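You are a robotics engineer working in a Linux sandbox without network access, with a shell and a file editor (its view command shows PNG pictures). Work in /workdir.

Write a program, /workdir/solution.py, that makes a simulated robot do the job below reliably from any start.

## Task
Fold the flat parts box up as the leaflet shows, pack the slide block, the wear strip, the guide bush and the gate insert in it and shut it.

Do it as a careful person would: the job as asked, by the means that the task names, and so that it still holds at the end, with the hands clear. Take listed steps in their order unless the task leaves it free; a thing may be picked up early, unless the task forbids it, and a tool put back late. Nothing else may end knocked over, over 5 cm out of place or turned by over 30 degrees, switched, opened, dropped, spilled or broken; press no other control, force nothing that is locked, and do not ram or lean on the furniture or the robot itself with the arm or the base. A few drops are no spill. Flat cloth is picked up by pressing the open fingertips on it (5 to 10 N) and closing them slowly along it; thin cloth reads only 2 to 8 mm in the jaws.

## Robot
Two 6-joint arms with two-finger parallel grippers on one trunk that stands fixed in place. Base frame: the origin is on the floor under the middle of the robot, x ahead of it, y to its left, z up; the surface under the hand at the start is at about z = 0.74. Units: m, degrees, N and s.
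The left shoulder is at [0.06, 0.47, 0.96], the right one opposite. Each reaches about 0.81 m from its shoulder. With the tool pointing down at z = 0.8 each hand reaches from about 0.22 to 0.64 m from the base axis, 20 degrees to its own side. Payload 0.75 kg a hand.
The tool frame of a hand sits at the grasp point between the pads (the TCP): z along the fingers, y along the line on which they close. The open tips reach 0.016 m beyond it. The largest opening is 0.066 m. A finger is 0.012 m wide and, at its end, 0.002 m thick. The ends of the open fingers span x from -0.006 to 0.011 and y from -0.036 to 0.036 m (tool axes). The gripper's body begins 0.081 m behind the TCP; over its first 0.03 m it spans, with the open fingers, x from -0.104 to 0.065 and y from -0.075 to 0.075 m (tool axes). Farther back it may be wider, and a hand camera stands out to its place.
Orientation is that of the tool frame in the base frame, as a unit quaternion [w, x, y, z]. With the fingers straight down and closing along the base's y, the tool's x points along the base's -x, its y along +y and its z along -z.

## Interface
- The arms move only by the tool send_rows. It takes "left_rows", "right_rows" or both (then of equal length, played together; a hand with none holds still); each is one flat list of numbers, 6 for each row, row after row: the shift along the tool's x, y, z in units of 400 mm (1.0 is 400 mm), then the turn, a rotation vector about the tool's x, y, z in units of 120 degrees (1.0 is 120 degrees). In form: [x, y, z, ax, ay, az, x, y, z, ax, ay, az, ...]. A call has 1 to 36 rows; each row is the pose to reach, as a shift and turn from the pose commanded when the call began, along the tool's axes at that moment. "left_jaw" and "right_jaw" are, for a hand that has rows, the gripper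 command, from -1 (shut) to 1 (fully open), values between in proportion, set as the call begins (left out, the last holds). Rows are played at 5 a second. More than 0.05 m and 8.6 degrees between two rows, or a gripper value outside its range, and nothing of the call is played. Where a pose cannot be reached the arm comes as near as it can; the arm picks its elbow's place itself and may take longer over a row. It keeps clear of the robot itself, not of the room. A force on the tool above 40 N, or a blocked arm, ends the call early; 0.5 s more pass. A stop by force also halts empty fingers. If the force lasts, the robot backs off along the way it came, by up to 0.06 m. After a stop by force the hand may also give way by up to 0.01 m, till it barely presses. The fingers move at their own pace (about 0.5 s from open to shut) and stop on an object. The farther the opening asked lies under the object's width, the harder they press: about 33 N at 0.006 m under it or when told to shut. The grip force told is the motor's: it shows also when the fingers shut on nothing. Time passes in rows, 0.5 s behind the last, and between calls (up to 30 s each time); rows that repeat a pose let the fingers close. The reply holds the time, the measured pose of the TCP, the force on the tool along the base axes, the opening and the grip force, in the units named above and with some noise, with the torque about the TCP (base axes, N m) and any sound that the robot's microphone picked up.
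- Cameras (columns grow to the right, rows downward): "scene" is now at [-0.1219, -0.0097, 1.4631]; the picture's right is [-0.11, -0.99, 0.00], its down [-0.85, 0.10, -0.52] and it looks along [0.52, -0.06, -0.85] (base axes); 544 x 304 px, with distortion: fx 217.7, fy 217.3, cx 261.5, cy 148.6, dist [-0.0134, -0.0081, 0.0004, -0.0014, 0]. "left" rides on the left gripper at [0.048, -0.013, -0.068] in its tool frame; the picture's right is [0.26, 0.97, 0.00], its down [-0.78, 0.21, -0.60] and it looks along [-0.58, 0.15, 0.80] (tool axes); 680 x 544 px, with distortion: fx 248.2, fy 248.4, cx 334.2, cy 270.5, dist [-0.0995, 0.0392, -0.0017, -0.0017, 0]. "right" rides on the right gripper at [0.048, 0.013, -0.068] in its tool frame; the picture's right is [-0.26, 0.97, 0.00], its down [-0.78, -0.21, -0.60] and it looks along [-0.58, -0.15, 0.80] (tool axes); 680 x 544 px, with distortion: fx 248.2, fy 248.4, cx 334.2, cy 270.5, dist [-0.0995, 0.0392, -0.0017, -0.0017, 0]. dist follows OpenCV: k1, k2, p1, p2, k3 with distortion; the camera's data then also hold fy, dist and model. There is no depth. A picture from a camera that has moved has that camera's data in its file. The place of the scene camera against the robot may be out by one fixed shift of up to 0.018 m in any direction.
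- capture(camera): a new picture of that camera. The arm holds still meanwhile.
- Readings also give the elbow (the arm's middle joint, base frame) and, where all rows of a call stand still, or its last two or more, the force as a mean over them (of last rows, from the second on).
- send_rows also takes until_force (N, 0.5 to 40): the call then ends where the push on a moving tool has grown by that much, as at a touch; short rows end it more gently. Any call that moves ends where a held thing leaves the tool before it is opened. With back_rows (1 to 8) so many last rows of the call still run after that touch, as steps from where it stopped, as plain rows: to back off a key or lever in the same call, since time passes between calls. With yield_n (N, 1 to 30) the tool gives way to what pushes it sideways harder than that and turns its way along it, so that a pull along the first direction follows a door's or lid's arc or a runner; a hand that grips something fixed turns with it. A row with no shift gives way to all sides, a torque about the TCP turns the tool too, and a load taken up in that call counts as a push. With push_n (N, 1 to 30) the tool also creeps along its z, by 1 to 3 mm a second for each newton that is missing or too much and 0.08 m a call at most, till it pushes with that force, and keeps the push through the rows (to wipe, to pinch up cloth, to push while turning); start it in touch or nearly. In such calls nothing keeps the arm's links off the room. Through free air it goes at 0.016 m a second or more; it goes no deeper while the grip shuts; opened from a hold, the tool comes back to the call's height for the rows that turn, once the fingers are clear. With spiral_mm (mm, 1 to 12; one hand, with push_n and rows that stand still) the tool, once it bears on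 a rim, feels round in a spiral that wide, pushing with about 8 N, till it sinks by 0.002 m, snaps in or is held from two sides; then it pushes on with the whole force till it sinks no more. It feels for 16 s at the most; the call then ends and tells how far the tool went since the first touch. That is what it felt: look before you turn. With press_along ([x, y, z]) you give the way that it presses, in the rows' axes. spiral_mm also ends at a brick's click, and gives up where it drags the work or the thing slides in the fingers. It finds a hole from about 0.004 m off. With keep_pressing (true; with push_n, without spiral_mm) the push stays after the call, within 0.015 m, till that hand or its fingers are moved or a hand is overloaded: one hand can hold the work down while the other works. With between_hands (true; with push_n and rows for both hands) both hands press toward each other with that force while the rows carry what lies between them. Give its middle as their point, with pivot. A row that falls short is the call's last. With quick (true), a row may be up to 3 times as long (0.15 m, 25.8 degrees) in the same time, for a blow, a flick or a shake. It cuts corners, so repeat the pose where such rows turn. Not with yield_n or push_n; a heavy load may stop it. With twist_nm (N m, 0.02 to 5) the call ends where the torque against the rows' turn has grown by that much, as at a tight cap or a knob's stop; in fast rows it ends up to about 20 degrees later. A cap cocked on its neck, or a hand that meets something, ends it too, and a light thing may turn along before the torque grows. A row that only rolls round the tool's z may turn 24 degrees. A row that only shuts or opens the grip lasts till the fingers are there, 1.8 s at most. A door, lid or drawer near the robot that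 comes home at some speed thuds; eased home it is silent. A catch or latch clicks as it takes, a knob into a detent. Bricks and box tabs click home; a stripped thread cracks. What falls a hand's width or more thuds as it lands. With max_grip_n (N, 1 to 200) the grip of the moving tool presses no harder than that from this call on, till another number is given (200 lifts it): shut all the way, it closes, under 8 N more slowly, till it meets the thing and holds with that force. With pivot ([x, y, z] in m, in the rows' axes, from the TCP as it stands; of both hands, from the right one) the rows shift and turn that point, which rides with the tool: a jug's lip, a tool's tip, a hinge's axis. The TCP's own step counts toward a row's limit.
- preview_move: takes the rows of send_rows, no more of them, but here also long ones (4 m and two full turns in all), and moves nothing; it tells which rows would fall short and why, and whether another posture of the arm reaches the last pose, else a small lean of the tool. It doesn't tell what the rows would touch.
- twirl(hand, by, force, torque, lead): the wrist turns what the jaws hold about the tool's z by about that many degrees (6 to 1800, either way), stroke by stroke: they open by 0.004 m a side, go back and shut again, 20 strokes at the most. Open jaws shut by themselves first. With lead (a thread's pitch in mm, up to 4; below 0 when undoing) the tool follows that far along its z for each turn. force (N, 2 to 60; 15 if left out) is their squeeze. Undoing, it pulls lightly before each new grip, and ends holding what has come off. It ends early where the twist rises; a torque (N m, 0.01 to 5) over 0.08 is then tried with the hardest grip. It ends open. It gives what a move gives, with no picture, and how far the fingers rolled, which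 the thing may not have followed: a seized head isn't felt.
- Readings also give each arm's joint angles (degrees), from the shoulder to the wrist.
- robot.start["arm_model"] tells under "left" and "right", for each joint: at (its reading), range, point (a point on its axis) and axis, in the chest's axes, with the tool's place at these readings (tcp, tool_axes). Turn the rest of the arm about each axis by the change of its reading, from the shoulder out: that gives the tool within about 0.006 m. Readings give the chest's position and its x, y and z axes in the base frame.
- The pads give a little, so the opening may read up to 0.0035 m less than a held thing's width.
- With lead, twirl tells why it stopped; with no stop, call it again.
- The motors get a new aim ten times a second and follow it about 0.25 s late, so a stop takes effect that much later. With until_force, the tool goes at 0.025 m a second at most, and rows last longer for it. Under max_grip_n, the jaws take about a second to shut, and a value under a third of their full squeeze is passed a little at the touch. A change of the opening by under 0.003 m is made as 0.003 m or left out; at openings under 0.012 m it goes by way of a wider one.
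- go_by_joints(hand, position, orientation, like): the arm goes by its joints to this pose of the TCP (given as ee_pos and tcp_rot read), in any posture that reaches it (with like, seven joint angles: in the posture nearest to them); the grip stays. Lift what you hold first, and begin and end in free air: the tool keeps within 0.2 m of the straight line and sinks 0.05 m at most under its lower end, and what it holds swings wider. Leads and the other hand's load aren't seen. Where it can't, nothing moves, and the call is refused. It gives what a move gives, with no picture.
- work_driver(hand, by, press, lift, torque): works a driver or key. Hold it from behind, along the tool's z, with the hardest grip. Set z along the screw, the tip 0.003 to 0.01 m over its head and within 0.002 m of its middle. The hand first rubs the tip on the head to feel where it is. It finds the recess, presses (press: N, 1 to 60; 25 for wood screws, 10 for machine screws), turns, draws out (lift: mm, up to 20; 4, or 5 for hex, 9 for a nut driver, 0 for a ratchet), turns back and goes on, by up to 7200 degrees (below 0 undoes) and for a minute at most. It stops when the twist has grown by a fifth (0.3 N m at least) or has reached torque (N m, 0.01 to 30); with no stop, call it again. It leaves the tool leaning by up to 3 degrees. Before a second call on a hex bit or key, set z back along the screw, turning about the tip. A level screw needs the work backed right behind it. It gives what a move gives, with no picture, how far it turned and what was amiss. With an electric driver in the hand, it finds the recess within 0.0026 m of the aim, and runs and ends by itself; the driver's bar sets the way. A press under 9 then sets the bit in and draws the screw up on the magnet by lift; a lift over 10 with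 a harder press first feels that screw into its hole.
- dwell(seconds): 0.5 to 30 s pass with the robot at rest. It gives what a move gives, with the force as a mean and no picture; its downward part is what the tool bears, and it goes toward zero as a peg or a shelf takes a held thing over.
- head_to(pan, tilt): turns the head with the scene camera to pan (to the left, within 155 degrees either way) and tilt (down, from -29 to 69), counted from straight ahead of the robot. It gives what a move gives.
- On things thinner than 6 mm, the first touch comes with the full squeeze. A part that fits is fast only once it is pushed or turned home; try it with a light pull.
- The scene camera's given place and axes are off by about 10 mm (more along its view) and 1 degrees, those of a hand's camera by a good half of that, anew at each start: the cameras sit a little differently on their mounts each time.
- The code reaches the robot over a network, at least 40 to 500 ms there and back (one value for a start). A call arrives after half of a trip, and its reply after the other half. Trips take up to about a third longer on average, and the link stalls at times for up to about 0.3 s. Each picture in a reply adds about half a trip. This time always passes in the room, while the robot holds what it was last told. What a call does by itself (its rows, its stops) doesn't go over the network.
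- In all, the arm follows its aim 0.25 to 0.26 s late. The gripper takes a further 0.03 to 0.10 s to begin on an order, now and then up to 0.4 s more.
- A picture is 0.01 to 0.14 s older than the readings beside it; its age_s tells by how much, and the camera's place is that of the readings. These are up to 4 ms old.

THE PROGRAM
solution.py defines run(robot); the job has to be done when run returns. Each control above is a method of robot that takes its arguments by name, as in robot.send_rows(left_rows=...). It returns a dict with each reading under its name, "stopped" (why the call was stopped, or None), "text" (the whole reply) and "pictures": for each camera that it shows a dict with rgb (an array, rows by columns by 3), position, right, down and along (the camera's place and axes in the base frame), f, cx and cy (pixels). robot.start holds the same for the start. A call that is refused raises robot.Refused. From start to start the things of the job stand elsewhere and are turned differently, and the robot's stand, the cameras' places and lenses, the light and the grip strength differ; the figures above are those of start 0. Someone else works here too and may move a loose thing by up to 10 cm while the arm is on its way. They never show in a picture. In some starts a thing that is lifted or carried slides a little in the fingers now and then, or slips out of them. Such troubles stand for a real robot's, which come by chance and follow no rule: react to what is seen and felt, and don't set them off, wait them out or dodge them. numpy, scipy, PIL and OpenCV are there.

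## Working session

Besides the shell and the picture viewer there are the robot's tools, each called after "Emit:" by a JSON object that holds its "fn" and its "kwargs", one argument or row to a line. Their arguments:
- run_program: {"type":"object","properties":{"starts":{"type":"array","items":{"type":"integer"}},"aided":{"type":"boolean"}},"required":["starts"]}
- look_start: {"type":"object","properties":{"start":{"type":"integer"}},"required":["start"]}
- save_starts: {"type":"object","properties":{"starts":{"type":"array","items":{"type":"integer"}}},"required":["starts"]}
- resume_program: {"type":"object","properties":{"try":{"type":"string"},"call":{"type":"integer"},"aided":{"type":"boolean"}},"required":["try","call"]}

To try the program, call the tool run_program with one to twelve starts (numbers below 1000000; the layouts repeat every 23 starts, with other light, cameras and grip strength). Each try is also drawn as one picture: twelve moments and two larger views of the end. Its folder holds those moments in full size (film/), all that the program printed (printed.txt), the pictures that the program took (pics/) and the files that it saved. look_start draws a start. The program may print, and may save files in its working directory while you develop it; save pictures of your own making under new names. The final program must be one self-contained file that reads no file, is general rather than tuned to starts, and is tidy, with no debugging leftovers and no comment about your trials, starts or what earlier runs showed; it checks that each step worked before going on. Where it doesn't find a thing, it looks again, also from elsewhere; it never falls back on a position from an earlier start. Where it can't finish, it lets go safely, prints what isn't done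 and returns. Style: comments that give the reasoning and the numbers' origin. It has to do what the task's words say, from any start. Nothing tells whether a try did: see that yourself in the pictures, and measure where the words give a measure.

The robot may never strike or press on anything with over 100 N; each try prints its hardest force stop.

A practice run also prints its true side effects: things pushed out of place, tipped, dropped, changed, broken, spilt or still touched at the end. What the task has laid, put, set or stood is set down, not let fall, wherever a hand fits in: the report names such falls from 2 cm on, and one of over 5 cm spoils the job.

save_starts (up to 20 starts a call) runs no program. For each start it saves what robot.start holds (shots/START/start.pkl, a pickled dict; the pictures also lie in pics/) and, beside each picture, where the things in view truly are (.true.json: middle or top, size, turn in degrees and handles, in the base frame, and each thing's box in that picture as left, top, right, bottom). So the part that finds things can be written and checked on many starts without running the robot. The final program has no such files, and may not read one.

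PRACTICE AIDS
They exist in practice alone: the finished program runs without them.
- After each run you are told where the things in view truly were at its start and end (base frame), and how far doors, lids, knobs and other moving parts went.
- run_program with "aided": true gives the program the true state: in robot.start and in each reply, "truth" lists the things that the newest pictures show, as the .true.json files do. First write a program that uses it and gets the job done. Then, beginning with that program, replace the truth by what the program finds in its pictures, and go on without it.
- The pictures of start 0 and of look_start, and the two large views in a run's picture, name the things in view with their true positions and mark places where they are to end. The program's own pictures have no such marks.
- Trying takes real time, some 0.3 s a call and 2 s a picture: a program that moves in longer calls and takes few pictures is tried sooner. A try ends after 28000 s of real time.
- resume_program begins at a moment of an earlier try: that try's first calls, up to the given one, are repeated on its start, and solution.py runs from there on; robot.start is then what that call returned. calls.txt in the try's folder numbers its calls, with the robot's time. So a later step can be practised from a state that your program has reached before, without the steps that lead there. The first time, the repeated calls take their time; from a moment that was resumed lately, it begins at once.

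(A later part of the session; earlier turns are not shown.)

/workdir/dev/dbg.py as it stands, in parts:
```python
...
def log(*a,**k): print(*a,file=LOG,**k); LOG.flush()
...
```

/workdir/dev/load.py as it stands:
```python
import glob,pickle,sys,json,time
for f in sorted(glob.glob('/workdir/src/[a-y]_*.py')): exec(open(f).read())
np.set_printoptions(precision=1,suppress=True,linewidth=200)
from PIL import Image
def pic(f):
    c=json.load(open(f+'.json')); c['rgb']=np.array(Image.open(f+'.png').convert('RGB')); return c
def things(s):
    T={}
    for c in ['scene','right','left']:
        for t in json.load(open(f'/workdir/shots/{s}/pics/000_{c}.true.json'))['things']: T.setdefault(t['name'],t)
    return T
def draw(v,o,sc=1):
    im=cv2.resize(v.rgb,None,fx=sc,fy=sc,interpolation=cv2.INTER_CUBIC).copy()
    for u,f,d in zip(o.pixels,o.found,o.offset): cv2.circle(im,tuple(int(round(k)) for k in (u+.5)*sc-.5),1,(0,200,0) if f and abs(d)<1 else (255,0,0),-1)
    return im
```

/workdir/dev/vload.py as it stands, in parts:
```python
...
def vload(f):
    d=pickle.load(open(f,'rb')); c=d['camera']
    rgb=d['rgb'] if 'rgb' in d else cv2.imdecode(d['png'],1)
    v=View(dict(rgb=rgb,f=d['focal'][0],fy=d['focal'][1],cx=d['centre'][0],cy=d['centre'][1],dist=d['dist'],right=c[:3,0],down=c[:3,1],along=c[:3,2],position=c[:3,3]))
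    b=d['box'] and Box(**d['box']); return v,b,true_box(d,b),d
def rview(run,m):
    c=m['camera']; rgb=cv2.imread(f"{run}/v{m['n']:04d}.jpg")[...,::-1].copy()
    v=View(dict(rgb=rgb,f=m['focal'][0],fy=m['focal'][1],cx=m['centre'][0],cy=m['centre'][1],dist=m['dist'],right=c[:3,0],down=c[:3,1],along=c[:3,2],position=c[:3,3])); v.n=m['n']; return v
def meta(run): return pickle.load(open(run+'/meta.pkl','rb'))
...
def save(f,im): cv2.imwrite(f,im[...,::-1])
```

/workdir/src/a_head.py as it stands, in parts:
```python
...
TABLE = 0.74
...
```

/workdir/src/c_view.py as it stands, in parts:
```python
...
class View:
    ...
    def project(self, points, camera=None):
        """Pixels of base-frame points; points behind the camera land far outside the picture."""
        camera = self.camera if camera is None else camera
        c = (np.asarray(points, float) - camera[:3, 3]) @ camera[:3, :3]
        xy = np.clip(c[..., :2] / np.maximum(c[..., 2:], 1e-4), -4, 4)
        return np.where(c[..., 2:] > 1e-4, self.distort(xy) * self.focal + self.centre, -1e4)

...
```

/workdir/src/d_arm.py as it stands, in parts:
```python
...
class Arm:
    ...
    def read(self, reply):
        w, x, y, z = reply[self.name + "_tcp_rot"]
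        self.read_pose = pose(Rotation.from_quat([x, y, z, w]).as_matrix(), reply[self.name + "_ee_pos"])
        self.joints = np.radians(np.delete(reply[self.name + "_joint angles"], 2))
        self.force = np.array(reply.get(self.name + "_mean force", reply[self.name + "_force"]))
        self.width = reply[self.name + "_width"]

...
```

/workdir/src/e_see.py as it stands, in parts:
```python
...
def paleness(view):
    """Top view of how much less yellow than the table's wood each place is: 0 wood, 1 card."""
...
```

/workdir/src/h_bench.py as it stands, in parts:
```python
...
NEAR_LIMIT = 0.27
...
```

```bash
cd /workdir; for s in 0 2; do echo == $s; grep -v '^    \.' runs/071_start$s/log.txt | grep -v 'seen.*fit 0\.[89].* err .*\] *$' | cut -c1-170 | sed 's/ RS=.*RBE/ ..RBE/' ; done | head -230
```

```text
== 0
STEP 0 find the box call 0 t=0 real 0
   search 0.74
0.88 0.98 0.98 1.00 0.98 0.94 0.99 0.94 0.89 right zero [ 0.  -0.  -0.1  0.2  1.7  0.4] mount [-5.  -3.5  5.9] [-0.2  0.4  0.6] finger px 0.16 box 346.4 -145.5 -97.90
0.93 0.97 0.87 0.91 0.92 1.00 0.98 0.95 0.94 left zero [ 1.3  0.5 -0.3 -4.6  2.1  0.2] mount [ 1.7 -1.1 -1.1] [-0.7  0.1 -0.5] finger px 0.19 box 345.4 -143.7 -97.94
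   search 0.74
OFF [-6.6  2.3  0. ] scene err [  1.2  22.3 -10.9] [ 0.  -0.3 -0.3]
STEP 1 raise the right side call 68 t=111 real 135
 slide to [335.0 -300.0 y-66.0] 
   route room 28 of 15
   route room 28 of 15
 pump right side
  seen 102 fit 0.96 doubt 1.0 err -0 -2 -0   | [335.4 -241.7 y-78.0] RS=24
 bend right side
   grip 8.0 [ 1.9 -1.1 -0.4]   risen 2.1 [ 3.3 -5.3 -1.9]
   flatten 13 [347 -254 741 y-80 t0] ..RBE=-22 RFE=-21 [ 5.5 -3.9 28.3] [ 3.4 -0.7  1.6]
  seen 129 fit 0.92 doubt 0.9 err 0 -2 0   | [340.4 -240.7 y-80.0] ..RBE=-9 RFE=-9
STEP 2 raise the left side call 129 t=210 real 246
 pump left side
  seen 152 fit 0.94 doubt 0.7 err -1 -0 -0   | [357.4 -277.7 y-75.0] ..RBE=-9 RFE=-9
 bend left side
   grip 8.4 [-0.   1.  -1.6]   risen 2.1 [-2.8  3.9 -0.8]
   flatten 13 [362 -268 741 y-74 t0] ..RBE=-9 LBE=-24 RFE=-9 LFE=-24 [ 0.2  5.2 23.8] [ 1.1  1.7 -0.2]
  seen 177 fit 0.92 doubt 1.3 err -0 0 0   | [358.4 -273.7 y-73.0] ..RBE=-9 LBE=-10 RFE=-9 LFE=-10
STEP 3 turn the right front ear in call 177 t=285 real 317
 ear right front ear
   grip 1.8 [0.6 0.9 1.3]  seen 193 fit 0.86 doubt 0.4 err -1 -1 1   | [362.4 -277.7 y-76.0] ..RBE=-9 LBE=-10 RFE=83 LFE=-9
STEP 4 turn the left front ear in call 193 t=316 real 345
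 slide to [370.0 -270.0 y-150.0] R
   route room 6 of 6
   route room 5 of 5
 ear left front ear
   grip 1.8 [0.7 0.4 1.8]  seen 228 fit 0.25 doubt 0.4 err -8 -0 -4   | [399.4 -279.7 y-135.0] ..RBE=-9 LBE=-10 RFE=82 LFE=76
  seen 231 fit 0.91 doubt 0.5 err -1 -2 1   | [399.4 -279.7 y-135.0] ..RBE=-9 LBE=-10 RFE=82 LFE=76
 ear left front ear
   grip 1.8 [-0.3 -0.3  1.3]  seen 248 fit 0.86 doubt 0.4 err 0 0 0   | [407.4 -281.7 y-130.0] ..RBE=-9 LBE=-10 RFE=82 LFE=85
STEP 5 turn the right back ear in call 248 t=409 real 433
 slide to [370.0 -270.0 y-150.0] R
   route room -8 of -8
   route room -9 of -9
 ear right back ear
   grip 1.8 [0.9 0.8 1.4]  seen 280 fit 0.89 doubt 0.5 err 1 -2 0   | [361.4 -269.7 y-145.0] ..RBE=83 LBE=-10 RFE=82 LFE=85
STEP 6 turn the left back ear in call 280 t=461 real 490
 ear left back ear
   grip 1.8 [-0.2  0.2 -0.5]  seen 300 fit 0.94 doubt 0.5 err 0 -3 1   | [368.4 -243.7 y-159.0] ..RBE=82 LBE=78 RFE=82 LFE=85
STEP 7 crease the inner wall call 300 t=494 real 530
 pump inner
  seen 321 fit 0.93 doubt 1.2 err -2 1 1 WT-4 IW+5  | [399.4 -267.7 y-151.0] ..RBE=82 LBE=77 RFE=82 LFE=85
 bend inner
   grip 6.3 [-0.9  0.1 -1.7]   risen 3.5 [-3.7  2.8 -3. ]
  seen 339 fit 0.92 doubt 0.4 err -2 -0 0 WT-3  | [396.4 -248.7 y-150.0] ..RBE=82 LBE=77 RFE=82 LFE=84
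STEP 8 roll the front wall and lock its tabs call 339 t=556 real 600
 pump front
  seen 359 fit 0.61 doubt 0.9 err -0 -0 1 FW+27 WT-6 WRONG | [428.4 -284.7 y-147.0] ..RBE=82 LBE=77 RFE=82 LFE=84
  seen 362 fit 0.91 doubt 1.0 err -1 -0 1 WT-6  | [428.4 -284.7 y-147.0] ..RBE=82 LBE=77 RFE=82 LFE=84
 slide to [360.0 -170.0 y-83.0] RS
   route room 9 of 9
   route room 9 of 9
 roll
     [371 -172 742 y-81 t0] RS=83 LS=81 FW=39 WT=6 IW=72 LBE=80 RFE=82 LFE=84 B[-111.6   32.1] A[-45.5  34.6] w66.1 [ 1.8 -1.3 -2.6]
     [374 -171 741 y-80 t0] ..RBE=82 LBE=81 RFE=89 LFE=90 B[-69.3  50.4] A[-13.4  85.7] w66.1 [ 0.6 -4.8 -1.9]
     [375 -171 741 y-79 t0] ..RBE=82 LBE=82 RFE=89 LFE=90 B[-68.3  50.6] A[-21.8  80.3] w55.3 [ 0.7 -4.9 -1.8]
     [376 -172 742 y-79 t0] ..RBE=82 LBE=82 RFE=88 LFE=90 B[-68.4  51. ] A[-30.9  74.8] w44.4 [ 0.7 -5.  -1.7]
     [377 -172 742 y-78 t0] ..RBE=82 LBE=83 RFE=88 LFE=90 B[-68.3  51.3] A[-39.   69.9] w34.7 [ 0.5 -5.1 -1.7]
     [377 -172 741 y-78 t0] ..RBE=82 LBE=83 RFE=89 LFE=90 B[-70.8  47.5] A[-36.1  48.1] w34.7 [ 0.7 -5.  -1.7]
     [376 -172 741 y-78 t0] ..RBE=82 LBE=83 RFE=90 LFE=90 B[-63.5  32.6] A[-42.9  33. ] w20.6 [ 0.8 -5.  -1.8]
     [376 -172 741 y-78 t0] ..RBE=82 LBE=83 RFE=90 LFE=90 B[-62.2  28. ] A[-45.8  28.5] w16.4 [ 0.7 -5.1 -1.6]
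     [376 -172 741 y-78 t0] ..RBE=82 LBE=83 RFE=90 LFE=90 B[-62.5  24.9] A[-50.6  25.3] w11.9 [ 0.8 -5.1 -1.7]
     lock [373 -171 744 y-82 t2] ..RBE=82 LBE=78 RFE=90 LFE=90 8.0 [  4.8 -12.1  24.6] [ 1.4 -3.6  0.5]
     lock [371 -172 743 y-83 t1] ..RBE=82 LBE=78 RFE=90 LFE=90 11.5 [  4.9 -11.3  24.7] [ 1.8 -5.   1.5]
     lock [371 -170 743 y-82 t1] ..RBE=82 LBE=78 RFE=90 LFE=90 8.0 [  5.2 -11.5  26.3] [ 1.2 -5.6  1.8]
     lock [370 -170 743 y-83 t1] ..RBE=82 LBE=78 RFE=90 LFE=90 9.5 [  5.1 -11.1  23.6] [ 1.7 -6.   2.4]
   SOUND 437 heard: click, click
     lock [370 -170 742 y-82 t1] ..RBE=82 LBE=78 RFE=90 LFE=90 12.3 [  4.4 -10.   24.9] [ 1.3 -6.6  2.8]
     lock [371 -169 742 y-82 t1] ..RBE=82 LBE=78 RFE=90 LFE=90 8.4 [ 3.4 -7.5 26.4] [ 1.1 -6.8  2.7]
  seen 450 fit 0.88 doubt 6.4 err -0 -1 1 WT-52 WRONG | [365.4 -166.7 y-82.0] ..RBE=82 LBE=78 RFE=90 LFE=90
  CHEAT fit 0.93
STEP 9 fold the right wing call 450 t=714 real 826
 slide to [310.0 -335.0 y-65.0] RS
   route room 12 of 12
   route room 12 of 12
 pump right wing
  seen 485 fit 0.96 doubt 1.3 err 2 -1 0   | [289.4 -269.7 y-72.0] ..RBE=82 LBE=77 RFE=90 LFE=90 RW=34
 bend right wing
   grip 3.5 [-0.2 -4.1 -4.1]   risen 1.8 [ 1.7 -4.8 -2.3]
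   flatten 26 [297 -272 742 y-73 t0] ..RBE=82 LBE=77 RFE=90 RW=170 [ 7.1  0.  13.2] [ 0.   7.4 -0.2]
  seen 512 fit 0.93 doubt 0.7 err 1 -2 0   | [284.4 -268.7 y-70.0] ..RBE=82 LBE=77 RFE=90 LFE=90 RW=95
STEP 10 fold the left wing call 512 t=818 real 955
 slide to [310.0 -335.0 y-65.0] RS
   route room 60 of 15
   route room 60 of 15
 pump left wing
  seen 548 fit 0.91 doubt 0.9 err 1 -0 0   | [331.4 -376.7 y-61.0] ..RBE=82 LBE=77 RFE=90 LFE=90 RW=95 LW=39
 bend left wing
   grip 2.1 [-3.7  2.9 -2.8]   risen 1.8 [-2.2  2.7  1. ]
   flatten 26 [339 -383 742 y-61 t0] ..RBE=82 LBE=77 LFE=90 RW=95 LW=160 [ 2.4  4.3 16.6] [ 6.7 -5.  -1.3]
  seen 578 fit 0.90 doubt 0.6 err 1 0 1   | [329.4 -386.7 y-64.0] ..RBE=82 LBE=77 RFE=90 LFE=90 RW=95 LW=90
STEP 11 fold the flap call 578 t=917 real 1092
 slide to [330.0 -190.0 y-156.0] R
   route room 25 of 15
   route room 25 of 15
 pump flap
  seen 613 fit 0.94 doubt 1.6 err -0 -2 1   | [329.4 -133.7 y-161.0] ..RBE=81 LBE=77 RFE=90 LFE=90 FLAP=30 RW=95 LW=90
 bend flap
   grip 5.9 [ 0.8  0.3 -1.9]   risen 2.1 [ 1.2 -4.8 -4. ]
  seen 631 fit 0.91 doubt 1.0 err -0 -2 0   | [334.4 -141.7 y-160.0] ..RBE=81 LBE=77 RFE=90 LFE=90 FLAP=50 RW=95 LW=90
STEP 12 raise the back wall call 631 t=1000 real 1185
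 lift
   grip 1.8 [0.4 0.6 0. ]  seen 648 fit 0.85 doubt 0.4 err -1 0 -0 BW+10 LID-13 WRONG | [332.4 -132.7 y-160.0] ..RBE=81 LBE=77 RFE=90 LFE=90 L
  CHEAT fit 0.90
 lift
   grip 1.8 [-0.1  1.4  1.2]  seen 665 fit 0.74 doubt 0.7 err -0 -1 -0 BW+10 LID-19 WRONG | [330.4 -126.7 y-160.0] ..RBE=81 LBE=77 RFE=90 LFE=
  CHEAT fit 0.89
 lift
   grip 1.8 [-0.6  0.7  0.3]  seen 682 fit 0.71 doubt 0.7 err -0 -1 -0 BW+12 LID-22 WRONG | [328.4 -121.7 y-160.0] ..RBE=81 LBE=77 RFE=90 LFE=
  CHEAT fit 0.88
GAVE UP raise the back wall the back wall does not come up
END FAILED t=1090 real 1287 [335 -124 742 y-160 t0] ..RBE=81 LBE=77 LID=22 FLAP=48 RW=95 LW=90
== 2
STEP 0 find the box call 0 t=0 real 0
   search 0.89
0.99 0.98 0.95 0.92 1.00 0.94 0.98 1.00 0.97 right zero [ 0.   0.1 -0.1  0.9  2.5  1. ] mount [ 5.4  4.6 13.3] [-0.2  0.1  0.6] finger px 0.26 box 420.4 -97.3 173.81
0.95 0.80 0.89 0.94 0.90 0.93 0.93 0.95 0.96 left zero [ 1.6  0.4 -0.4 -3.3  0.5 -2.1] mount [ 2.7  0.4 -0.2] [-0.   0.6  0. ] finger px 0.22 box 424.1 -100.6 173.19
   search 0.89
OFF [-5.9 -1.6  0. ] scene err [  6.3  17.5 -15.8] [ 0.4 -0.6 -0.2]
STEP 1 raise the right side call 68 t=99 real 129
 slide to [335.0 -300.0 y-66.0] 
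   route room 29 of 15
   route room 29 of 15
  seen 80 fit 0.07 err -108 -61 39  WRONG | [414.1 -234.6 y-111.0] 
  seen 83 fit 0.08 err -119 -80 46  WRONG | [414.1 -234.6 y-111.0] 
   search 0.81
 slide to [335.0 -300.0 y-66.0] 
   route room 26 of 15
   route room 26 of 15
  seen 106 fit 0.06 err -24 -28 15  WRONG | [368.1 -253.6 y-88.0] 
  seen 109 fit 0.05 err -40 -7 12  WRONG | [368.1 -253.6 y-88.0] 
   search 0.70
 slide to [335.0 -300.0 y-66.0] 
   route room 29 of 15
   route room 29 of 15
 pump right side
  seen 155 fit 0.98 doubt 1.4 err -2 1 -1   | [322.1 -261.6 y-74.0] RS=23
 bend right side
   grip 8.0 [ 1.7 -1.   0.3]   risen 2.2 [ 1.4 -4.7 -2. ]
   flatten 13 [331 -260 741 y-77 t0] ..RBE=-16 RFE=-16 [ 3.8 -2.3 21.7] [ 6.6 -1.6  5.6]
  seen 182 fit 0.95 doubt 0.9 err -2 -0 -0   | [326.1 -254.6 y-75.0] ..RBE=-4 RFE=-3
STEP 2 raise the left side call 182 t=264 real 329
 pump left side
  seen 203 fit 0.96 doubt 1.2 err -2 0 -0   | [346.1 -281.6 y-69.0] ..RBE=-4 RFE=-3
 pump left side
  seen 223 fit 0.97 doubt 0.7 err -2 1 -1   | [371.1 -316.6 y-64.0] ..RBE=-4 RFE=-3
 bend left side
   grip 7.6 [ 0.3  1.  -1.7]   risen 2.0 [-2.6  3.7 -2.5]
   flatten 13 [377 -307 741 y-62 t0] ..RBE=-4 LBE=-16 RFE=-3 LFE=-16 [ 2.4  6.4 21.3] [2.4 3.3 1.4]
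  seen 252 fit 0.93 doubt 0.7 err -2 1 -0   | [380.1 -317.6 y-62.0] ..RBE=-4 LBE=-5 RFE=-3 LFE=-5
 bend left side
   grip 1.8 [-0.4  0.3  0.3]   flatten 13 [387 -320 741 y-61 t0] ..RBE=-4 LBE=-24 RFE=-3 LFE=-24 [ 0.3  5.5 24.2] [1.5 3.2 2.6]
  seen 273 fit 0.96 doubt 1.5 err -2 1 -1   | [390.1 -329.6 y-60.0] ..RBE=-4 LBE=-9 RFE=-3 LFE=-9
STEP 3 turn the right front ear in call 273 t=387 real 451
 ear right front ear
   grip 1.8 [-0.9 -0.2  0.5]  seen 289 fit 0.10 doubt 0.9 err -35 41 25 RFE+6 WRONG | [444.1 -354.6 y-90.0] ..RBE=-4 LBE=-9 RFE=63 LFE=-9
  seen 292 fit 0.10 doubt 1.2 err -19 24 14 RFE+43 WRONG | [444.1 -354.6 y-90.0] ..RBE=-4 LBE=-9 RFE=63 LFE=-9
   search 0.65
  seen 303 fit 0.90 doubt 0.6 err -1 2 -1   | [444.1 -354.6 y-90.0] ..RBE=-4 LBE=-9 RFE=63 LFE=-9
 slide to [335.0 -300.0 y-66.0] RS
   route room 1 of 1
   route room 1 of 1
 ear right front ear
   grip 2.2 [0.1 1.  1. ]  seen 334 fit 0.89 doubt 0.3 err -2 0 -1   | [351.1 -306.6 y-74.0] ..RBE=-4 LBE=-9 RFE=82 LFE=-8
STEP 4 turn the left front ear in call 334 t=475 real 566
 slide to [340.0 -240.0 y-150.0] R
   route room 15 of 15
   route room 15 of 15
 ear left front ear
   grip 1.8 [ 1.3 -0.1  0.7]  seen 366 fit 0.85 doubt 0.5 err -2 2 -1   | [357.1 -242.6 y-140.0] ..RBE=-4 LBE=-9 RFE=81 LFE=80
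STEP 5 turn the right back ear in call 366 t=523 real 623
 ear right back ear
   grip 1.8 [-0.6  1.6  0.5]  seen 383 fit 0.91 doubt 0.6 err -0 0 -0   | [350.1 -244.6 y-138.0] ..RBE=83 LBE=-9 RFE=81 LFE=80
STEP 6 turn the left back ear in call 383 t=550 real 649
 ear left back ear
   grip 1.8 [1.8 0.7 0.8]  seen 400 fit 0.92 doubt 0.5 err -1 0 -1   | [349.1 -236.6 y-142.0] ..RBE=83 LBE=82 RFE=81 LFE=80
STEP 7 crease the inner wall call 400 t=577 real 679
 slide to [370.0 -195.0 y-150.0] R
   route room 20 of 15
   route room 21 of 15
 pump inner
  seen 437 fit 0.93 doubt 1.2 err -3 1 -0   | [408.1 -225.6 y-142.0] ..RBE=82 LBE=82 RFE=81 LFE=80
 slide to [370.0 -195.0 y-150.0] R
   route room 25 of 15
   route room 26 of 15
 pump inner
  seen 477 fit 0.94 doubt 1.2 err -2 1 -0   | [409.1 -238.6 y-144.0] ..RBE=82 LBE=81 RFE=81 LFE=80
 bend inner
   grip 5.6 [-0.8  0.4 -1.6]   risen 3.2 [-3.7  3.4 -4. ]
  seen 495 fit 0.91 doubt 0.5 err -2 0 -0   | [404.1 -220.6 y-144.0] ..RBE=82 LBE=81 RFE=81 LFE=79
STEP 8 roll the front wall and lock its tabs call 495 t=698 real 841
 slide to [325.0 -210.0 y-150.0] R
   route room 26 of 15
   route room 27 of 15
 pump front
  seen 537 fit 0.82 doubt 0.5 err -2 2 0 FW+20 WRONG | [364.1 -245.6 y-145.0] ..RBE=82 LBE=81 RFE=81 LFE=80
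  CHEAT fit 0.90
 slide to [360.0 -170.0 y-83.0] RS
   route room 8 of 8
   route room 8 of 8
 roll
     [373 -169 743 y-80 t1] RS=81 LS=82 FW=35 WT=3 IW=71 LBE=86 RFE=81 LFE=80 B[-112.6   31.2] A[-46.7  34.1] w66.0 [ 2.  -1.5  1.7]
     [377 -167 741 y-79 t0] ..RBE=82 LBE=86 RFE=89 LFE=90 B[-63.9  57.4] A[-9.9 93.1] w64.8 [-0.2 -5.3  1.9]
     [377 -167 741 y-79 t0] ..RBE=82 LBE=86 RFE=90 LFE=90 B[-62.2  57.2] A[-17.1  86.9] w54.0 [-0.3 -5.5  1.9]
     [378 -167 741 y-78 t0] ..RBE=82 LBE=87 RFE=90 LFE=90 B[-61.1  57.3] A[-25.1  81.2] w43.2 [-0.4 -5.6  1.9]
     [379 -168 741 y-78 t0] ..RBE=82 LBE=87 RFE=89 LFE=90 B[-62.3  56.6] A[-34.2  75.2] w33.6 [-0.5 -5.6  1.9]
     [379 -168 741 y-78 t0] ..RBE=82 LBE=87 RFE=88 LFE=90 B[-70.6  49.6] A[-36.5  50.4] w34.2 [-0.5 -5.6  1.9]
     [379 -168 741 y-78 t0] ..RBE=82 LBE=87 RFE=90 LFE=90 B[-63.2  34.5] A[-42.6  35.1] w20.6 [-0.4 -5.5  1.9]
     [378 -168 741 y-78 t0] ..RBE=82 LBE=87 RFE=90 LFE=90 B[-61.6  28.1] A[-45.3  28.7] w16.4 [-0.3 -5.5  2. ]
     [378 -168 741 y-78 t0] ..RBE=82 LBE=86 RFE=90 LFE=90 B[-62.   25.3] A[-49.4  25.8] w12.6 [-0.1 -5.3  2. ]
     lock [372 -169 743 y-81 t2] ..RBE=82 LBE=82 RFE=90 LFE=90 9.0 [ 2.9 -8.6 21.7] [ 1.1 -3.2  0.2]
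     lock [370 -171 742 y-83 t0] ..RBE=82 LBE=82 RFE=90 LFE=90 14.0 [ 2.5 -7.5 23.5] [ 1.3 -4.   0.8]
     lock [370 -170 742 y-83 t0] ..RBE=82 LBE=82 RFE=90 LFE=90 9.6 [ 2.6 -7.2 25.2] [ 0.1 -4.1  0.5]
     lock [370 -170 741 y-83 t0] ..RBE=82 LBE=82 RFE=90 LFE=90 9.6 [ 2.  -6.8 24.9] [ 0.1 -4.2  0.6]
     lock [370 -170 742 y-83 t0] ..RBE=82 LBE=82 RFE=90 LFE=90 11.8 [ 1.9 -6.  25.9] [ 0.1 -4.3  0.6]
     lock [369 -170 742 y-83 t1] ..RBE=82 LBE=82 RFE=90 LFE=90 8.2 [ 2.  -6.2 25.2] [ 0.4 -4.5  0.6]
     lock [370 -170 742 y-83 t0] ..RBE=82 LBE=82 RFE=90 LFE=90 9.2 [ 2.3 -6.9 23.3] [ 0.9 -4.8  1. ]
   SOUND 614 heard: click, click
     lock [369 -170 742 y-83 t0] ..RBE=82 LBE=82 RFE=90 LFE=90 12.2 [ 2.5 -7.3 23.4] [ 1.  -5.1  1.6]
     lock [370 -169 742 y-83 t0] ..RBE=82 LBE=82 RFE=90 LFE=90 8.4 [ 1.9 -6.7 24.6] [ 0.9 -5.3  1.7]
  seen 627 fit 0.96 doubt 7.5 err -1 1 0 WT-7  | [364.1 -170.6 y-83.0] ..RBE=82 LBE=82 RFE=90 LFE=90
  seen 630 fit 0.95 doubt 7.4 err -1 1 0 WT-19 WRONG | [364.1 -170.6 y-83.0] ..RBE=82 LBE=82 RFE=90 LFE=90
  CHEAT fit 0.95
STEP 9 fold the right wing call 630 t=856 real 1123
```

```bash
cd /workdir; cat > dev/show.py <<'E'
#!/usr/bin/env python3
# show.py run[:start,start] [from step] [to step] [-v]
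import sys,re,glob
a=[x for x in sys.argv[1:] if x!='-v']; verbose='-v' in sys.argv
run,_,st=a[0].partition(':'); lo=int(a[1]) if len(a)>1 else 0; hi=int(a[2]) if len(a)>2 else 99
for d in sorted(glob.glob(f'/workdir/runs/{int(run):03d}_*')):
    if st and re.sub(r'.*start','',d) not in st.split(','): continue
    print('==',d[14:]); last={}; step=0; out=''
    for l in open(d+'/log.txt'):
        l=l.rstrip()
        m=re.match(r'STEP (\d+)',l)
        if m: step=int(m[1])
        def f(m):
            same=m[1] in last and abs(last[m[1]]-int(m[2]))<=1
            if not same: last[m[1]]=int(m[2])
            return '' if same else m[0]
        if not l.startswith('END'): l=re.sub(r' ([A-Z]{2,4})=(-?\d+)',f,l)
        if not lo<=step<=hi: continue
        if not verbose:
            if l.startswith('    .'): continue
            m=re.match(r'   route room (-?\d+)',l)
            if m and int(m[1])>3: continue
            if re.match(r'  seen \d+ fit (0\.[789]|1)\d* err -?[0-3] -?[0-3] -?[01] *\|[^=]*$',l) and not out.startswith(' slide'): continue
        out=l if not l.startswith(('  seen','   route')) or not out.startswith(' slide') else (' slide' if out!=' slide' or l.startswith('   route') else '')
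        l=re.sub(r'(\d)\.\d(?=[ \]])',r'\1',l) if not verbose and 'zero' not in l and 'grip' not in l else l
        l=re.sub(r' +',' ',l).replace('[ ','[').replace('stops so far: ','').replace('the commanded pose is now the measured one','').replace('(the readings are from after the stop)','')
        print(l[:190])
E
chmod +x dev/show.py; dev/show.py 71:2 9; dev/show.py 71:3,8,11
```

```text
== 071_start2
STEP 9 fold the right wing call 630 t=856 real 1123
 slide to [310 -335 y-65] RS
 seen 633 fit 0.95 err -1 1 0 | [364 -170 y-83]
 grip 1.8 [-0.2 -0.3 0.5] seen 647 fit 0.98 err -2 0 -0 | [313.1 -335.6 y-65.0]
 pump right wing
 seen 668 fit 0.95 doubt 1 err -1 2 -1 | [293 -289 y-69] RW=36
 bend right wing
 grip 2.0 [3.3 -7. -2.8] risen 1.8 [3.6 -6.1 0.8]
 flatten 26 [298 -284 742 y-70 t0] RW=160 [5 -1 16] [-0 8. -1]
 seen 696 fit 0.92 doubt 0 err -1 1 -1 | [286 -281 y-67] RW=89
STEP 10 fold the left wing call 696 t=950 real 1227
 pump left wing
 seen 717 fit 0.94 doubt 1 err -2 2 0 | [308 -323 y-64] LW=27
 bend left wing
 grip 5.6 [-0.3 1. -2.3] risen 2.2 [-4. 4.8 -4.9]
 flatten 26 [316 -319 742 y-63 t0] LW=157 [-10 -2 19] [7 -4 -0]
 seen 747 fit 0.90 doubt 0 err -2 2 -0 | [310 -325 y-67] LW=88
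STEP 11 fold the flap call 747 t=1016 real 1315
 slide to [330 -190 y-156] R
 seen 750 fit 0.89 err -2 2 -0 | [310 -325 y-67]
 grip 1.8 [0.2 -0.2 1.1] seen 762 fit 0.93 err -1 2 -0 | [330.1 -190.6 y-156.0]
 pump flap
 seen 784 fit 0.93 doubt 2 err -0 0 -1 | [334 -143 y-161] FLAP=32
 bend flap
 grip 5.4 [-0.9 -1.4 -2. ] risen 2.0 [0.5 -5.3 -3.7]
 seen 806 fit 0.92 doubt 0 err 0 1 0 | [335 -153 y-161] FLAP=50
STEP 12 raise the back wall call 806 t=1095 real 1417
 slide to [330 -100 y-155] R
 seen 809 fit 0.92 err 0 1 0 | [335 -153 y-161]
 grip 1.8 [-0.5 -1. -1.7] seen 825 fit 0.91 err 0 1 0 | [331.1 -99.6 y-155.0]
 lift
 grip 1.8 [-0.3 0.5 0.6] seen 842 fit 0.90 doubt 0.3 err -0 1 -0 | [326.1 -83.6 y-155.0] LID=3
 lift
 grip 1.8 [1.5 -0.6 1.2] seen 860 fit 0.90 doubt 0.4 err -0 1 0 BW+6 LID-7 | [322.1 -70.6 y-155.0] RBE=81 LID=8
 lift
 seen 863 fit 0.88 err -0 1 0 BW+6 LID-7 | [322 -70 y-155]
 grip 1.8 [-0.9 -0. 1.5] seen 877 fit 0.87 doubt 0.4 err 0 1 -0 BW+9 LID-13 WRONG | [318.1 -61.6 y-155.0] BW=-2 LID=13
 CHEAT fit 0.91
GAVE UP raise the back wall the back wall does not come up
END FAILED t=1197 real 1558 [324 -60 742 y-155 t0] BW=-2 WT=80 RBE=81 LFE=90 LID=13 FLAP=51 RW=88 LW=87
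== 071_start11
STEP 0 find the box call 0 t=0 real 0
 search 0.77
0.88 1.00 0.99 0.98 0.98 0.97 0.98 0.99 0.86 right zero [-0. 0.2 -0.8 4.4 -2.5 1.3] mount [4. 6.1 10.5] [-0.4 0.2 0.2] finger px 0.25 box 386.1 -125.0 -105.42
0.90 0.87 0.93 0.99 0.94 0.94 0.86 0.90 0.90 left zero [-0.9 0.1 0.3 1.2 -3.8 -2.6] mount [2.1 2.4 0.5] [0.1 0.5 0.1] finger px 0.19 box 395.6 -135.1 -106.81
 search 0.77
OFF [14 0 0. ] scene err [-17 3 -11] [0. -0 -0]
STEP 1 raise the right side call 68 t=118 real 146
 slide to [335 -300 y-66]
 seen 71 fit 0.96 err 0 0 0 | [395 -135 y-107]
 seen 83 fit 0.98 err -1 1 0 | [357 -276 y-81]
 pump right side
 seen 103 fit 0.92 doubt 1 err -2 -0 -1 | [355 -238 y-86] RS=21
 bend right side
 grip 7.8 [1.3 2.1 1.4] risen 3.4 [0.7 -3.2 -2.7]
 flatten 13 [345 -244 741 y-89 t0] RS=147 RBE=-22 RFE=-22 [3 -3 21] [6. -1 4]
 seen 129 fit 0.94 doubt 0 err -2 -0 -0 | [363 -232 y-88] RS=79 RBE=-8 RFE=-7
STEP 2 raise the left side call 129 t=223 real 270
 slide to [335 -300 y-66] RS
 seen 132 fit 0.96 err -2 -0 -0 | [363 -232 y-88]
 grip 2.0 [2.7 -0.2 1.6] seen 145 fit 0.86 err -2 0 -1 | [338.6 -299.1 y-66.0]
 pump left side
 seen 167 fit 0.90 doubt 0 err -3 1 -0 | [361 -322 y-61] RS=83 LS=33
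 bend left side
 grip 7.3 [-0.3 -1. -1.2] risen 2.0 [-2.1 0.2 -1.1]
 flatten 13 [342 -311 741 y-60 t0] LS=149 LBE=-27 LFE=-27 [2 9 26] [0 -1 -0]
 seen 195 fit 0.90 doubt 1 err -2 1 -1 | [368 -323 y-58] LS=84 LBE=-12 LFE=-11
STEP 3 turn the right front ear in call 195 t=329 real 363
 ear right front ear
 grip 2.0 [1.3 0.6 0.6] seen 214 fit 0.09 doubt 1.1 err -40 47 30 RFE+6 WRONG | [431.6 -352.1 y-93.0] RFE=57
 seen 217 fit 0.07 doubt 1 err -21 29 17 RFE+51 WRONG | [431 -352 y-93]
 search 0.65
 seen 228 fit 0.82 doubt 0 err -2 1 -1 | [431 -352 y-93]
 slide to [335 -300 y-66] RS
 seen 231 fit 0.92 err -1 1 -1 | [431 -352 y-93]
 grip 1.7 [-1.6 1.6 2.6] seen 247 fit 0.91 err -2 0 0 | [348.6 -301.1 y-66.0]
 ear right front ear
 grip 2.0 [0.8 -0.2 1.5] seen 264 fit 0.83 doubt 0.4 err -2 0 0 | [363.6 -307.1 y-74.0] RFE=82
STEP 4 turn the left front ear in call 264 t=441 real 473
 slide to [370 -270 y-150] R
 seen 267 fit 0.89 err -2 1 0 | [363 -307 y-74]
 grip 2.0 [-0.2 0. 1. ] seen 279 fit 0.92 err -1 1 0 | [368.6 -271.1 y-150.0]
 ear left front ear
 grip 1.7 [1.3 1.2 1.7] seen 296 fit 0.85 doubt 0.5 err -2 1 0 | [376.6 -274.1 y-145.0] LFE=82
STEP 5 turn the right back ear in call 296 t=497 real 546
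 ear right back ear
 grip 1.7 [-0.1 0.1 1.5] seen 312 fit 0.93 doubt 0.6 err -1 -0 -1 | [356.6 -270.1 y-136.0] RBE=81
STEP 6 turn the left back ear in call 312 t=528 real 580
 ear left back ear
 grip 2.0 [2.6 0.3 1.5] seen 329 fit 0.93 doubt 0.5 err -1 -1 0 | [352.6 -254.1 y-146.0] LBE=81
STEP 7 crease the inner wall call 329 t=560 real 615
 pump inner
 seen 351 fit 0.85 doubt 1 err -3 1 -1 WT-5 IW+4 | [390 -275 y-137] WT=5 IW=22
 bend inner
 seen 354 fit 0.86 err -2 1 -1 WT-5 IW+4 | [390 -275 y-137]
 STOP right hand out of reach, approached as far as the arm can: row 1 (row 1: the arm would meet the robot's body; short by 0.004 m and 0 degrees)
 MISHAP out of reach
 seen 363 fit 0.87 doubt 1 err -2 1 -1 WT-5 IW+4 | [390 -275 y-137]
 bend inner
 seen 366 fit 0.88 err -2 1 -1 WT-5 IW+4 | [390 -275 y-137]
 STOP right hand out of reach, approached as far as the arm can: row 1 (row 1: the arm would meet the robot's body; short by 0.005 m and 0 degrees)
 MISHAP out of reach
 seen 375 fit 0.87 doubt 1 err -2 1 -1 WT-5 IW+3 | [390 -275 y-137]
 bend inner
 seen 378 fit 0.88 err -2 1 -1 WT-5 IW+3 | [390 -275 y-137]
 STOP right hand out of reach, approached as far as the arm can: row 1 (row 1: the arm would meet the robot's body; short by 0.006 m and 0 degrees)
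 MISHAP out of reach
 seen 387 fit 0.87 doubt 1 err -2 1 -1 WT-5 IW+4 | [390 -275 y-137]
 bend inner
 seen 390 fit 0.88 err -2 1 -1 WT-5 IW+3 | [390 -275 y-137]
 STOP right hand out of reach, approached as far as the arm can: row 1 (row 1: the arm would meet the robot's body; short by 0.007 m and 0 degrees)
 MISHAP out of reach
 seen 399 fit 0.87 doubt 1 err -2 1 -1 WT-5 IW+4 | [390 -275 y-137]
GAVE UP crease the inner wall the inner does not stay up
END FAILED t=672 real 729 [376 -276 742 y-137 t0] RS=84 LS=85 RBE=80 LBE=81 RFE=81 LFE=82
== 071_start3
STEP 0 find the box call 0 t=0 real 0
 search 0.56
0.19 0.23 0.27 0.17 0.22 0.13 0.19 0.10 0.23 search 0.56
0.19 0.18 0.64 0.13 0.21 0.11 0.23 0.24 0.12 search 0.56
0.99 0.99 0.98 0.95 0.99 0.81 1.00 0.94 0.94 right zero [-0. 0.1 0. -1.6 -1.3 0.8] mount [1.7 1.8 3.6] [0.3 0.1 0.5] finger px 0.20 box 332.1 -177.3 -169.68
0.98 0.94 0.88 0.95 0.94 0.84 0.94 0.97 0.86 left zero [1.7 0.8 -0.8 -3.9 -2.1 -0.6] mount [-8.6 2.4 -13.5] [-0.2 0.8 -0.2] finger px 0.21 box 328.9 -173.9 -169.15
 search 0.56
OFF [3 0 0. ] scene err [-18 -12 9] [0 1 0]
STEP 1 raise the right side call 132 t=208 real 284
 slide to [335 -300 y-66]
 seen 135 fit 0.95 err 0 -1 -0 | [328 -173 y-169]
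 seen 146 fit 0.06 err 104 -73 40 WRONG | [249 -215 y-113]
 seen 149 fit 0.05 err 94 -65 34 WRONG | [249 -215 y-113]
 search 0.53
 seen 160 fit 0.20 err 619 -31 113 WRONG | [249 -215 y-113]
 search 0.53
 seen 171 fit 0.20 err 619 -32 113 WRONG | [249 -215 y-113]
GAVE UP raise the right side the box cannot be made out
END FAILED t=268 real 345 [246 -216 742 y-113 t0]
== 071_start8
STEP 0 find the box call 0 t=0 real 0
 search 0.87
0.96 0.94 0.90 0.99 0.99 0.94 1.00 0.94 0.88 right zero [0. 0.2 0. -4.9 0.8 -1.1] mount [0.2 0.2 0.4] [0.3 -0.3 0.4] finger px 0.18 box 445.6 -319.8 -168.14
1.00 0.94 0.97 0.92 0.96 0.95 0.98 0.95 0.90 left zero [0.7 0.4 -0.4 0.9 -2.9 2.1] mount [-7. -0. -5.7] [-0.6 0.7 -0.3] finger px 0.20 box 443.3 -313.5 -167.47
 search 0.87
OFF [-1 -6 0. ] scene err [5 8 -11] [0 0 0]
STEP 1 raise the right side call 68 t=122 real 139
 slide to [335 -300 y-66]
 seen 71 fit 0.95 err 1 -1 -0 | [443 -313 y-167]
 seen 83 fit 0.05 err -96 -59 34 WRONG | [404 -242 y-105]
 seen 86 fit 0.06 err -106 -64 36 WRONG | [404 -242 y-105]
 search 0.78
 slide to [335 -300 y-66]
 seen 100 fit 0.96 err 0 -1 -1 | [404 -242 y-105]
 seen 108 fit 0.05 err -54 -29 37 WRONG | [381 -245 y-94]
 seen 111 fit 0.09 err -30 -26 17 WRONG | [381 -245 y-94]
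 search 0.74
 slide to [335 -300 y-66]
 seen 125 fit 0.97 err 2 -1 0 | [381 -245 y-94]
 seen 137 fit 0.96 err 1 1 0 | [331 -292 y-69]
 pump right side
 STOP 1, the hardest at 43 N / stopped in row 1 (right hand): the force on the tool passed its limit at 43 N ; 
 MISHAP stopped in row 1 (right hand): the force on the tool passed its limit at 43 N ; 
 seen 158 fit 0.93 doubt 2 err 1 0 -0 | [328 -254 y-76] RS=31
 bend right side
 grip 7.5 [1.4 -3.3 -1.3] risen 2.0 [1.6 -3.1 -0.1]
 flatten 13 [327 -254 741 y-77 t0] RS=148 RBE=-27 RFE=-26 [4 -4 26. ] [4 -1 2]
 seen 185 fit 0.88 doubt 1 err -0 -1 -1 | [327 -248 y-77] RS=82 RBE=-11 RFE=-11
STEP 2 raise the left side call 185 t=338 real 365
 pump left side
 seen 206 fit 0.94 doubt 0 err -0 -0 -1 | [346 -277 y-72] LS=25
 bend left side
 grip 8.8 [-0.8 1.5 -0.7] risen 2.4 [-2.8 4.6 -0.8]
 flatten 13 [349 -267 741 y-69 t0] LS=146 LBE=-20 LFE=-20 [0 6 18] [3 3 2]
 seen 235 fit 0.93 doubt 1 err 0 0 -1 | [355 -282 y-69] LS=77 LBE=-7 LFE=-6
 bend left side
 grip 2.0 [0.4 1. 0.6] flatten 13 [359 -279 741 y-68 t0] LS=148 LBE=-25 LFE=-25 [2.1 8.5 21.9] [1.4 1.4 1.1]
 seen 255 fit 0.93 doubt 2 err 0 1 -1 | [365 -295 y-67] LS=85 LBE=-11 LFE=-10
STEP 3 turn the right front ear in call 255 t=460 real 480
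 ear right front ear
 grip 2.0 [2.3 1.2 1.3] seen 271 fit 0.10 doubt 0.8 err -68 105 74 RS-3 RFE+69 WRONG | [450.3 -426.5 y-150.0] RS=85 RFE=25
 seen 274 fit 0.08 doubt 2 err -102 135 82 RFE+78 WRONG | [450 -426 y-150]
 search 0.63
 seen 285 fit 0.81 doubt 0 err -0 -2 -1 | [450 -426 y-150]
 slide to [335 -300 y-66] RS
 route room -32 of -32
 seen 288 fit 0.80 err 0 -1 -1 | [450 -426 y-150]
 route room -32 of -32
 grip 2.0 [2.3 -1.1 -0.2] seen 304 fit 0.90 err -1 -1 -0 | [335.3 -300.5 y-66.0]
 ear right front ear
 grip 2.0 [1.6 0.8 0.8] seen 320 fit 0.81 doubt 0.4 err 0 -1 -1 | [344.3 -307.5 y-70.0] RFE=83
STEP 4 turn the left front ear in call 320 t=587 real 666
 slide to [370 -285 y-150] R
 seen 323 fit 0.87 err -0 -1 -1 | [344 -307 y-70]
 grip 2.0 [0.2 -0.1 1.8] seen 335 fit 0.84 err 1 -1 -1 | [369.3 -285.5 y-149.0]
 ear left front ear
 grip 2.0 [0.5 0.7 0.9] seen 352 fit 0.79 doubt 0.4 err 0 -0 -0 | [382.3 -290.5 y-143.0] LS=87 LFE=83
STEP 5 turn the right back ear in call 352 t=647 real 743
 ear right back ear
 grip 2.0 [1. 1.5 1.1] seen 368 fit 0.88 doubt 0.6 err 0 -0 -0 | [367.3 -291.5 y-136.0] RBE=82
STEP 6 turn the left back ear in call 368 t=681 real 785
 ear left back ear
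 grip 2.0 [-0.6 0.7 -0.4] seen 384 fit 0.93 doubt 0.5 err 1 -2 -1 | [367.3 -274.5 y-144.0] LBE=81
STEP 7 crease the inner wall call 384 t=714 real 824
 pump inner
 seen 408 fit 0.86 doubt 1 err -1 -0 -1 | [400 -293 y-137] WT=4 IW=18
 bend inner
 grip 6.8 [0.8 0.6 -0.4] risen 3.7 [-2.3 2. -2.7]
 seen 429 fit 0.87 doubt 0 err -0 -1 -0 | [395 -280 y-138] WT=2 IW=73
STEP 8 roll the front wall and lock its tabs call 429 t=791 real 916
 pump front
 seen 449 fit 0.73 doubt 0 err -0 -1 -1 FW+24 WT-4 WRONG | [428 -314 y-134] FW=19 WT=4
 CHEAT fit 0.88
 tight stand 0.92
 slide to [360 -185 y-83] RS
 seen 452 fit 0.87 err -0 -1 -1 | [428 -314 y-134]
 grip 2.0 [-0.4 0.9 1. ] seen 465 fit 0.95 err 1 -0 -1 | [357.3 -185.5 y-83.0]
 roll
 grip 2.0 [-0.3 -1.1 2.4] seen 478 fit 0.95 err 1 -1 -1 | [357.3 -184.5 y-82.0]
 [364 -178 743 y-80 t1] LS=83 FW=36 LBE=84 B[-110 32] A[-45. 36] w66 [0 -3 3]
 [369 -179 741 y-78 t0] RS=83 LS=92 FW=80 LBE=86 RFE=88 LFE=89 B[-69 50] A[-14 86] w66 [-1 -7 2]
 [370 -179 742 y-78 t0] B[-68 51] A[-21 81] w55 [-1 -7 2]
 [370 -179 741 y-78 t0] B[-68 51] A[-31. 75.] w44 [-1 -7 2]
 [371 -179 742 y-77 t0] B[-66 51] A[-38. 69] w34 [-1 -7 2]
 [371 -179 741 y-77 t0] RS=89 WT=9 IW=115 B[-70 47] A[-36 48] w33 [-1 -7 2]
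 [371 -179 741 y-77 t0] FW=90 WT=13 IW=138 RFE=90 B[-61 32] A[-39 33] w21 [-1 -7 2]
 [370 -179 741 y-78 t0] WT=36 IW=131 B[-60 26] A[-44 27] w16 [-1 -7 2]
 [367 -179 741 y-79 t0] RS=91 WT=52 IW=124 B[-62 22] A[-52 22] w9 [-0 -7 2]
 lock [362 -180 743 y-81 t2] WT=62 IW=118 LBE=81 8 [4. -12 23] [1. -4 -0]
 lock [360 -181 742 y-82 t1] WT=70 IW=105 11 [4 -12 23] [1 -6 0. ]
 lock [361 -180 742 y-82 t1] IW=110 8 [4. -11 23] [0 -6 0]
 lock [360 -180 743 y-82 t1] WT=79 IW=102 9 [4 -11 22] [1 -6 0]
 SOUND 519 heard: click, click
 lock [360 -179 742 y-82 t1] IW=100 12 [3 -9 23] [1 -7 0]
 lock [360 -179 742 y-82 t1] WT=82 8 [3 -8 23] [1 -7 1]
 seen 532 fit 0.84 doubt 6 err 1 -0 -1 WT-51 WRONG | [358 -185 y-82] WT=80
 CHEAT fit 0.89
STEP 9 fold the right wing call 532 t=956 real 1177
 slide to [310 -335 y-65] RS
 seen 535 fit 0.90 err 1 -1 -1 | [358 -185 y-82]
 grip 2.0 [1.5 0.7 1.4] seen 548 fit 0.95 err 0 -0 -0 | [312.3 -335.5 y-65.0]
 pump right wing
 seen 569 fit 0.95 doubt 1 err 0 0 -1 | [297 -292 y-69] RW=40
 bend right wing
 grip 2.4 [1.6 -4.6 -2. ] risen 2.0 [4.2 -3. 1. ]
 flatten 26 [298 -282 742 y-70 t0] RW=160 [4 -2. 15. ] [0 9 -0]
 seen 599 fit 0.93 doubt 0 err 0 0 -0 | [290 -285 y-68] RW=92
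STEP 10 fold the left wing call 599 t=1075 real 1298
 pump left wing
 seen 620 fit 0.91 doubt 1 err -0 2 -1 | [313 -327 y-63] LW=39
 bend left wing
 grip 2.4 [-2.5 4.1 -2.9] risen 2.0 [0.4 5.6 0.6]
 flatten 26 [318 -323 742 y-63 t0] LW=159 [-9 -1 19] [6 -5. -2. ]
 seen 649 fit 0.89 doubt 0 err 0 1 -1 | [316 -334 y-66] LW=91
STEP 11 fold the flap call 649 t=1162 real 1409
 slide to [330 -220 y-156] R
 seen 652 fit 0.88 err -0 1 -1 | [316 -334 y-66]
 grip 2.0 [1.4 1.2 2.6] seen 665 fit 0.88 err 2 -0 -0 | [327.3 -221.5 y-156.0]
 pump flap
 seen 685 fit 0.92 doubt 1 err 1 -1 -1 | [336 -172 y-161] FLAP=33
 bend flap
 grip 5.4 [0.9 -1.8 -1.8] risen 2.0 [0.9 -4. -1.9]
 seen 707 fit 0.87 doubt 1 err 1 -0 -1 | [340 -183 y-161] FLAP=52
STEP 12 raise the back wall call 707 t=1264 real 1536
 tight stand 0.08
 slide to [300 -160 y-175] R
 seen 710 fit 0.85 err 1 -1 -1 | [340 -183 y-161]
 grip 2.0 [-0. 0. 1.2] seen 724 fit 0.89 err 2 0 -0 | [301.3 -160.5 y-175.0]
 tight stand 0.28
 lift
 grip 2.0 [1.1 -0.7 1.3] seen 743 fit 0.63 doubt 0.8 err 2 0 -0 BW+12 LID-37 FLAP+8 WRONG | [304.3 -164.5 y-175.0] LS=90 LID=38 FLAP=42
 CHEAT fit 0.89
 tight stand 0.08
 lift
 grip 2.0 [1.3 0.5 1.3] seen 760 fit 0.55 doubt 0.6 err 2 -0 -1 BW+4 LID-41 WRONG | [306.3 -169.5 y-175.0] RBE=80 LID=41 FLAP=40
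 seen 763 fit 0.56 doubt 0 err 2 -1 -1 BW+4 LID-41 WRONG | [306 -169 y-175]
 search 0.47
 seen 774 fit 0.19 doubt 0 err 517 -83 -31 BW+41 LID-41 WRONG | [306 -169 y-175]
 search 0.45
 seen 785 fit 0.21 doubt 8 err 487 -233 -111 FW-14 BW+54 LID-41 FLAP-27 RW-30 LFE+22 LW-11 WRONG | [306 -169 y-175]
GAVE UP raise the back wall the box cannot be made out
END FAILED t=1423 real 1732 [308 -163 741 y-175 t0] RS=90 LS=90 WT=80 RBE=80 LBE=81 LID=41 FLAP=40 RW=92 LW=91
```

```bash
cd /workdir; cat > /tmp/a1.py <<'E'
exec(open('/workdir/dev/vload.py').read())
def scene_view(run,m):
    v=rview(run,m); h,w=v.hidden.shape
    deck=np.vstack([v.project([(NEAR_LIMIT,y,TABLE) for y in np.linspace(.6,-.8,15)]),(w,h),(0,h)]); v.hidden|=cv2.fillPoly(np.zeros((h,w),np.uint8),[deck.astype(np.int32)],1)>0; return v
o=[]
for s,k in ((3,0),(3,-1),(8,-1)):
    run=f'/workdir/runs/071_start{s}'; M=meta(run); m=[m for m in M['views'] if m['cam']=='scene'][k]; v=scene_view(run,m)
    pale,rgb,valid=paleness(v); bright=rgb[...,2]>.62*np.percentile(rgb[...,2][valid],97); ev=np.where(bright,np.clip(4*(pale-.5),-1,1),-1)*valid
    f=lambda a:cv2.resize(a[::-1,::-1].astype(np.uint8),(416,304))
    o.append(np.hstack([v.rgb,f(rgb),f(np.dstack([ev*127+128]*3))]))
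save('/tmp/o.png',np.vstack(o))
E
python3 /tmp/a1.py; dev/show.py 71:14 | grep -n -i 'wrong\|stop\|STEP\|cheat\|tight' | cut -c1-150
```

```text
2:STEP 0 find the box call 0 t=0 real 0
8:STEP 1 raise the right side call 68 t=110 real 137
11: seen 79 fit 0.05 err -41 -7 10 WRONG | [366 -266 y-86]
14: STOP 1, the hardest at 41 N / stopped in row 1 (right hand): the force on the tool passed its limit at 41 N ; 
15: MISHAP stopped in row 1 (right hand): the force on the tool passed its limit at 41 N ; 
24:STEP 2 raise the left side call 143 t=240 real 280
30: seen 188 fit 0.95 doubt 1 err -0 1 0 LFE+18 WRONG | [351 -311 y-67] LS=85 LBE=-12 LFE=-12
31: CHEAT fit 0.95
32:STEP 3 turn the right front ear in call 188 t=317 real 350
34: grip 1.8 [1. -0.1 1.3] seen 204 fit 0.06 doubt 1.0 err -62 25 31 RFE+44 WRONG | [413.1 -354.5 y-105.0] RFE=53
35: seen 207 fit 0.07 doubt 1 err -26 60 29 RFE+6 WRONG | [413 -354 y-105]
45:STEP 4 turn the left front ear in call 251 t=429 real 501
51:STEP 5 turn the right back ear in call 285 t=488 real 592
54:STEP 6 turn the left back ear in call 301 t=521 real 643
57:STEP 7 crease the inner wall call 318 t=553 real 693
71:STEP 8 roll the front wall and lock its tabs call 411 t=699 real 924
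76: seen 449 fit 0.68 doubt 0 err -1 0 -0 FW+26 WT-4 WRONG | [371 -278 y-145] FW=19 WT=4 LBE=82
77: CHEAT fit 0.93
101: seen 533 fit 0.87 doubt 6 err 0 1 0 WT-58 WRONG | [360 -171 y-84]
102: CHEAT fit 0.91
103:STEP 9 fold the right wing call 533 t=874 real 1195
113:STEP 10 fold the left wing call 599 t=985 real 1325
120:STEP 11 fold the flap call 650 t=1068 real 1428
129:STEP 12 raise the back wall call 704 t=1156 real 1538
137: grip 1.8 [0.5 0.3 2.9] seen 757 fit 0.83 doubt 0.5 err -0 1 0 BW+11 LID-16 FLAP+4 WRONG | [320.1 -79.5 y-156.0] RBE=80 LID=16
138: CHEAT fit 0.89
140: grip 1.8 [2.1 1.7 1.8] seen 777 fit 0.73 doubt 0.7 err -0 1 0 BW+10 LID-19 WRONG | [318.1 -74.5 y-156.0] LID=20
141: CHEAT fit 0.89
```

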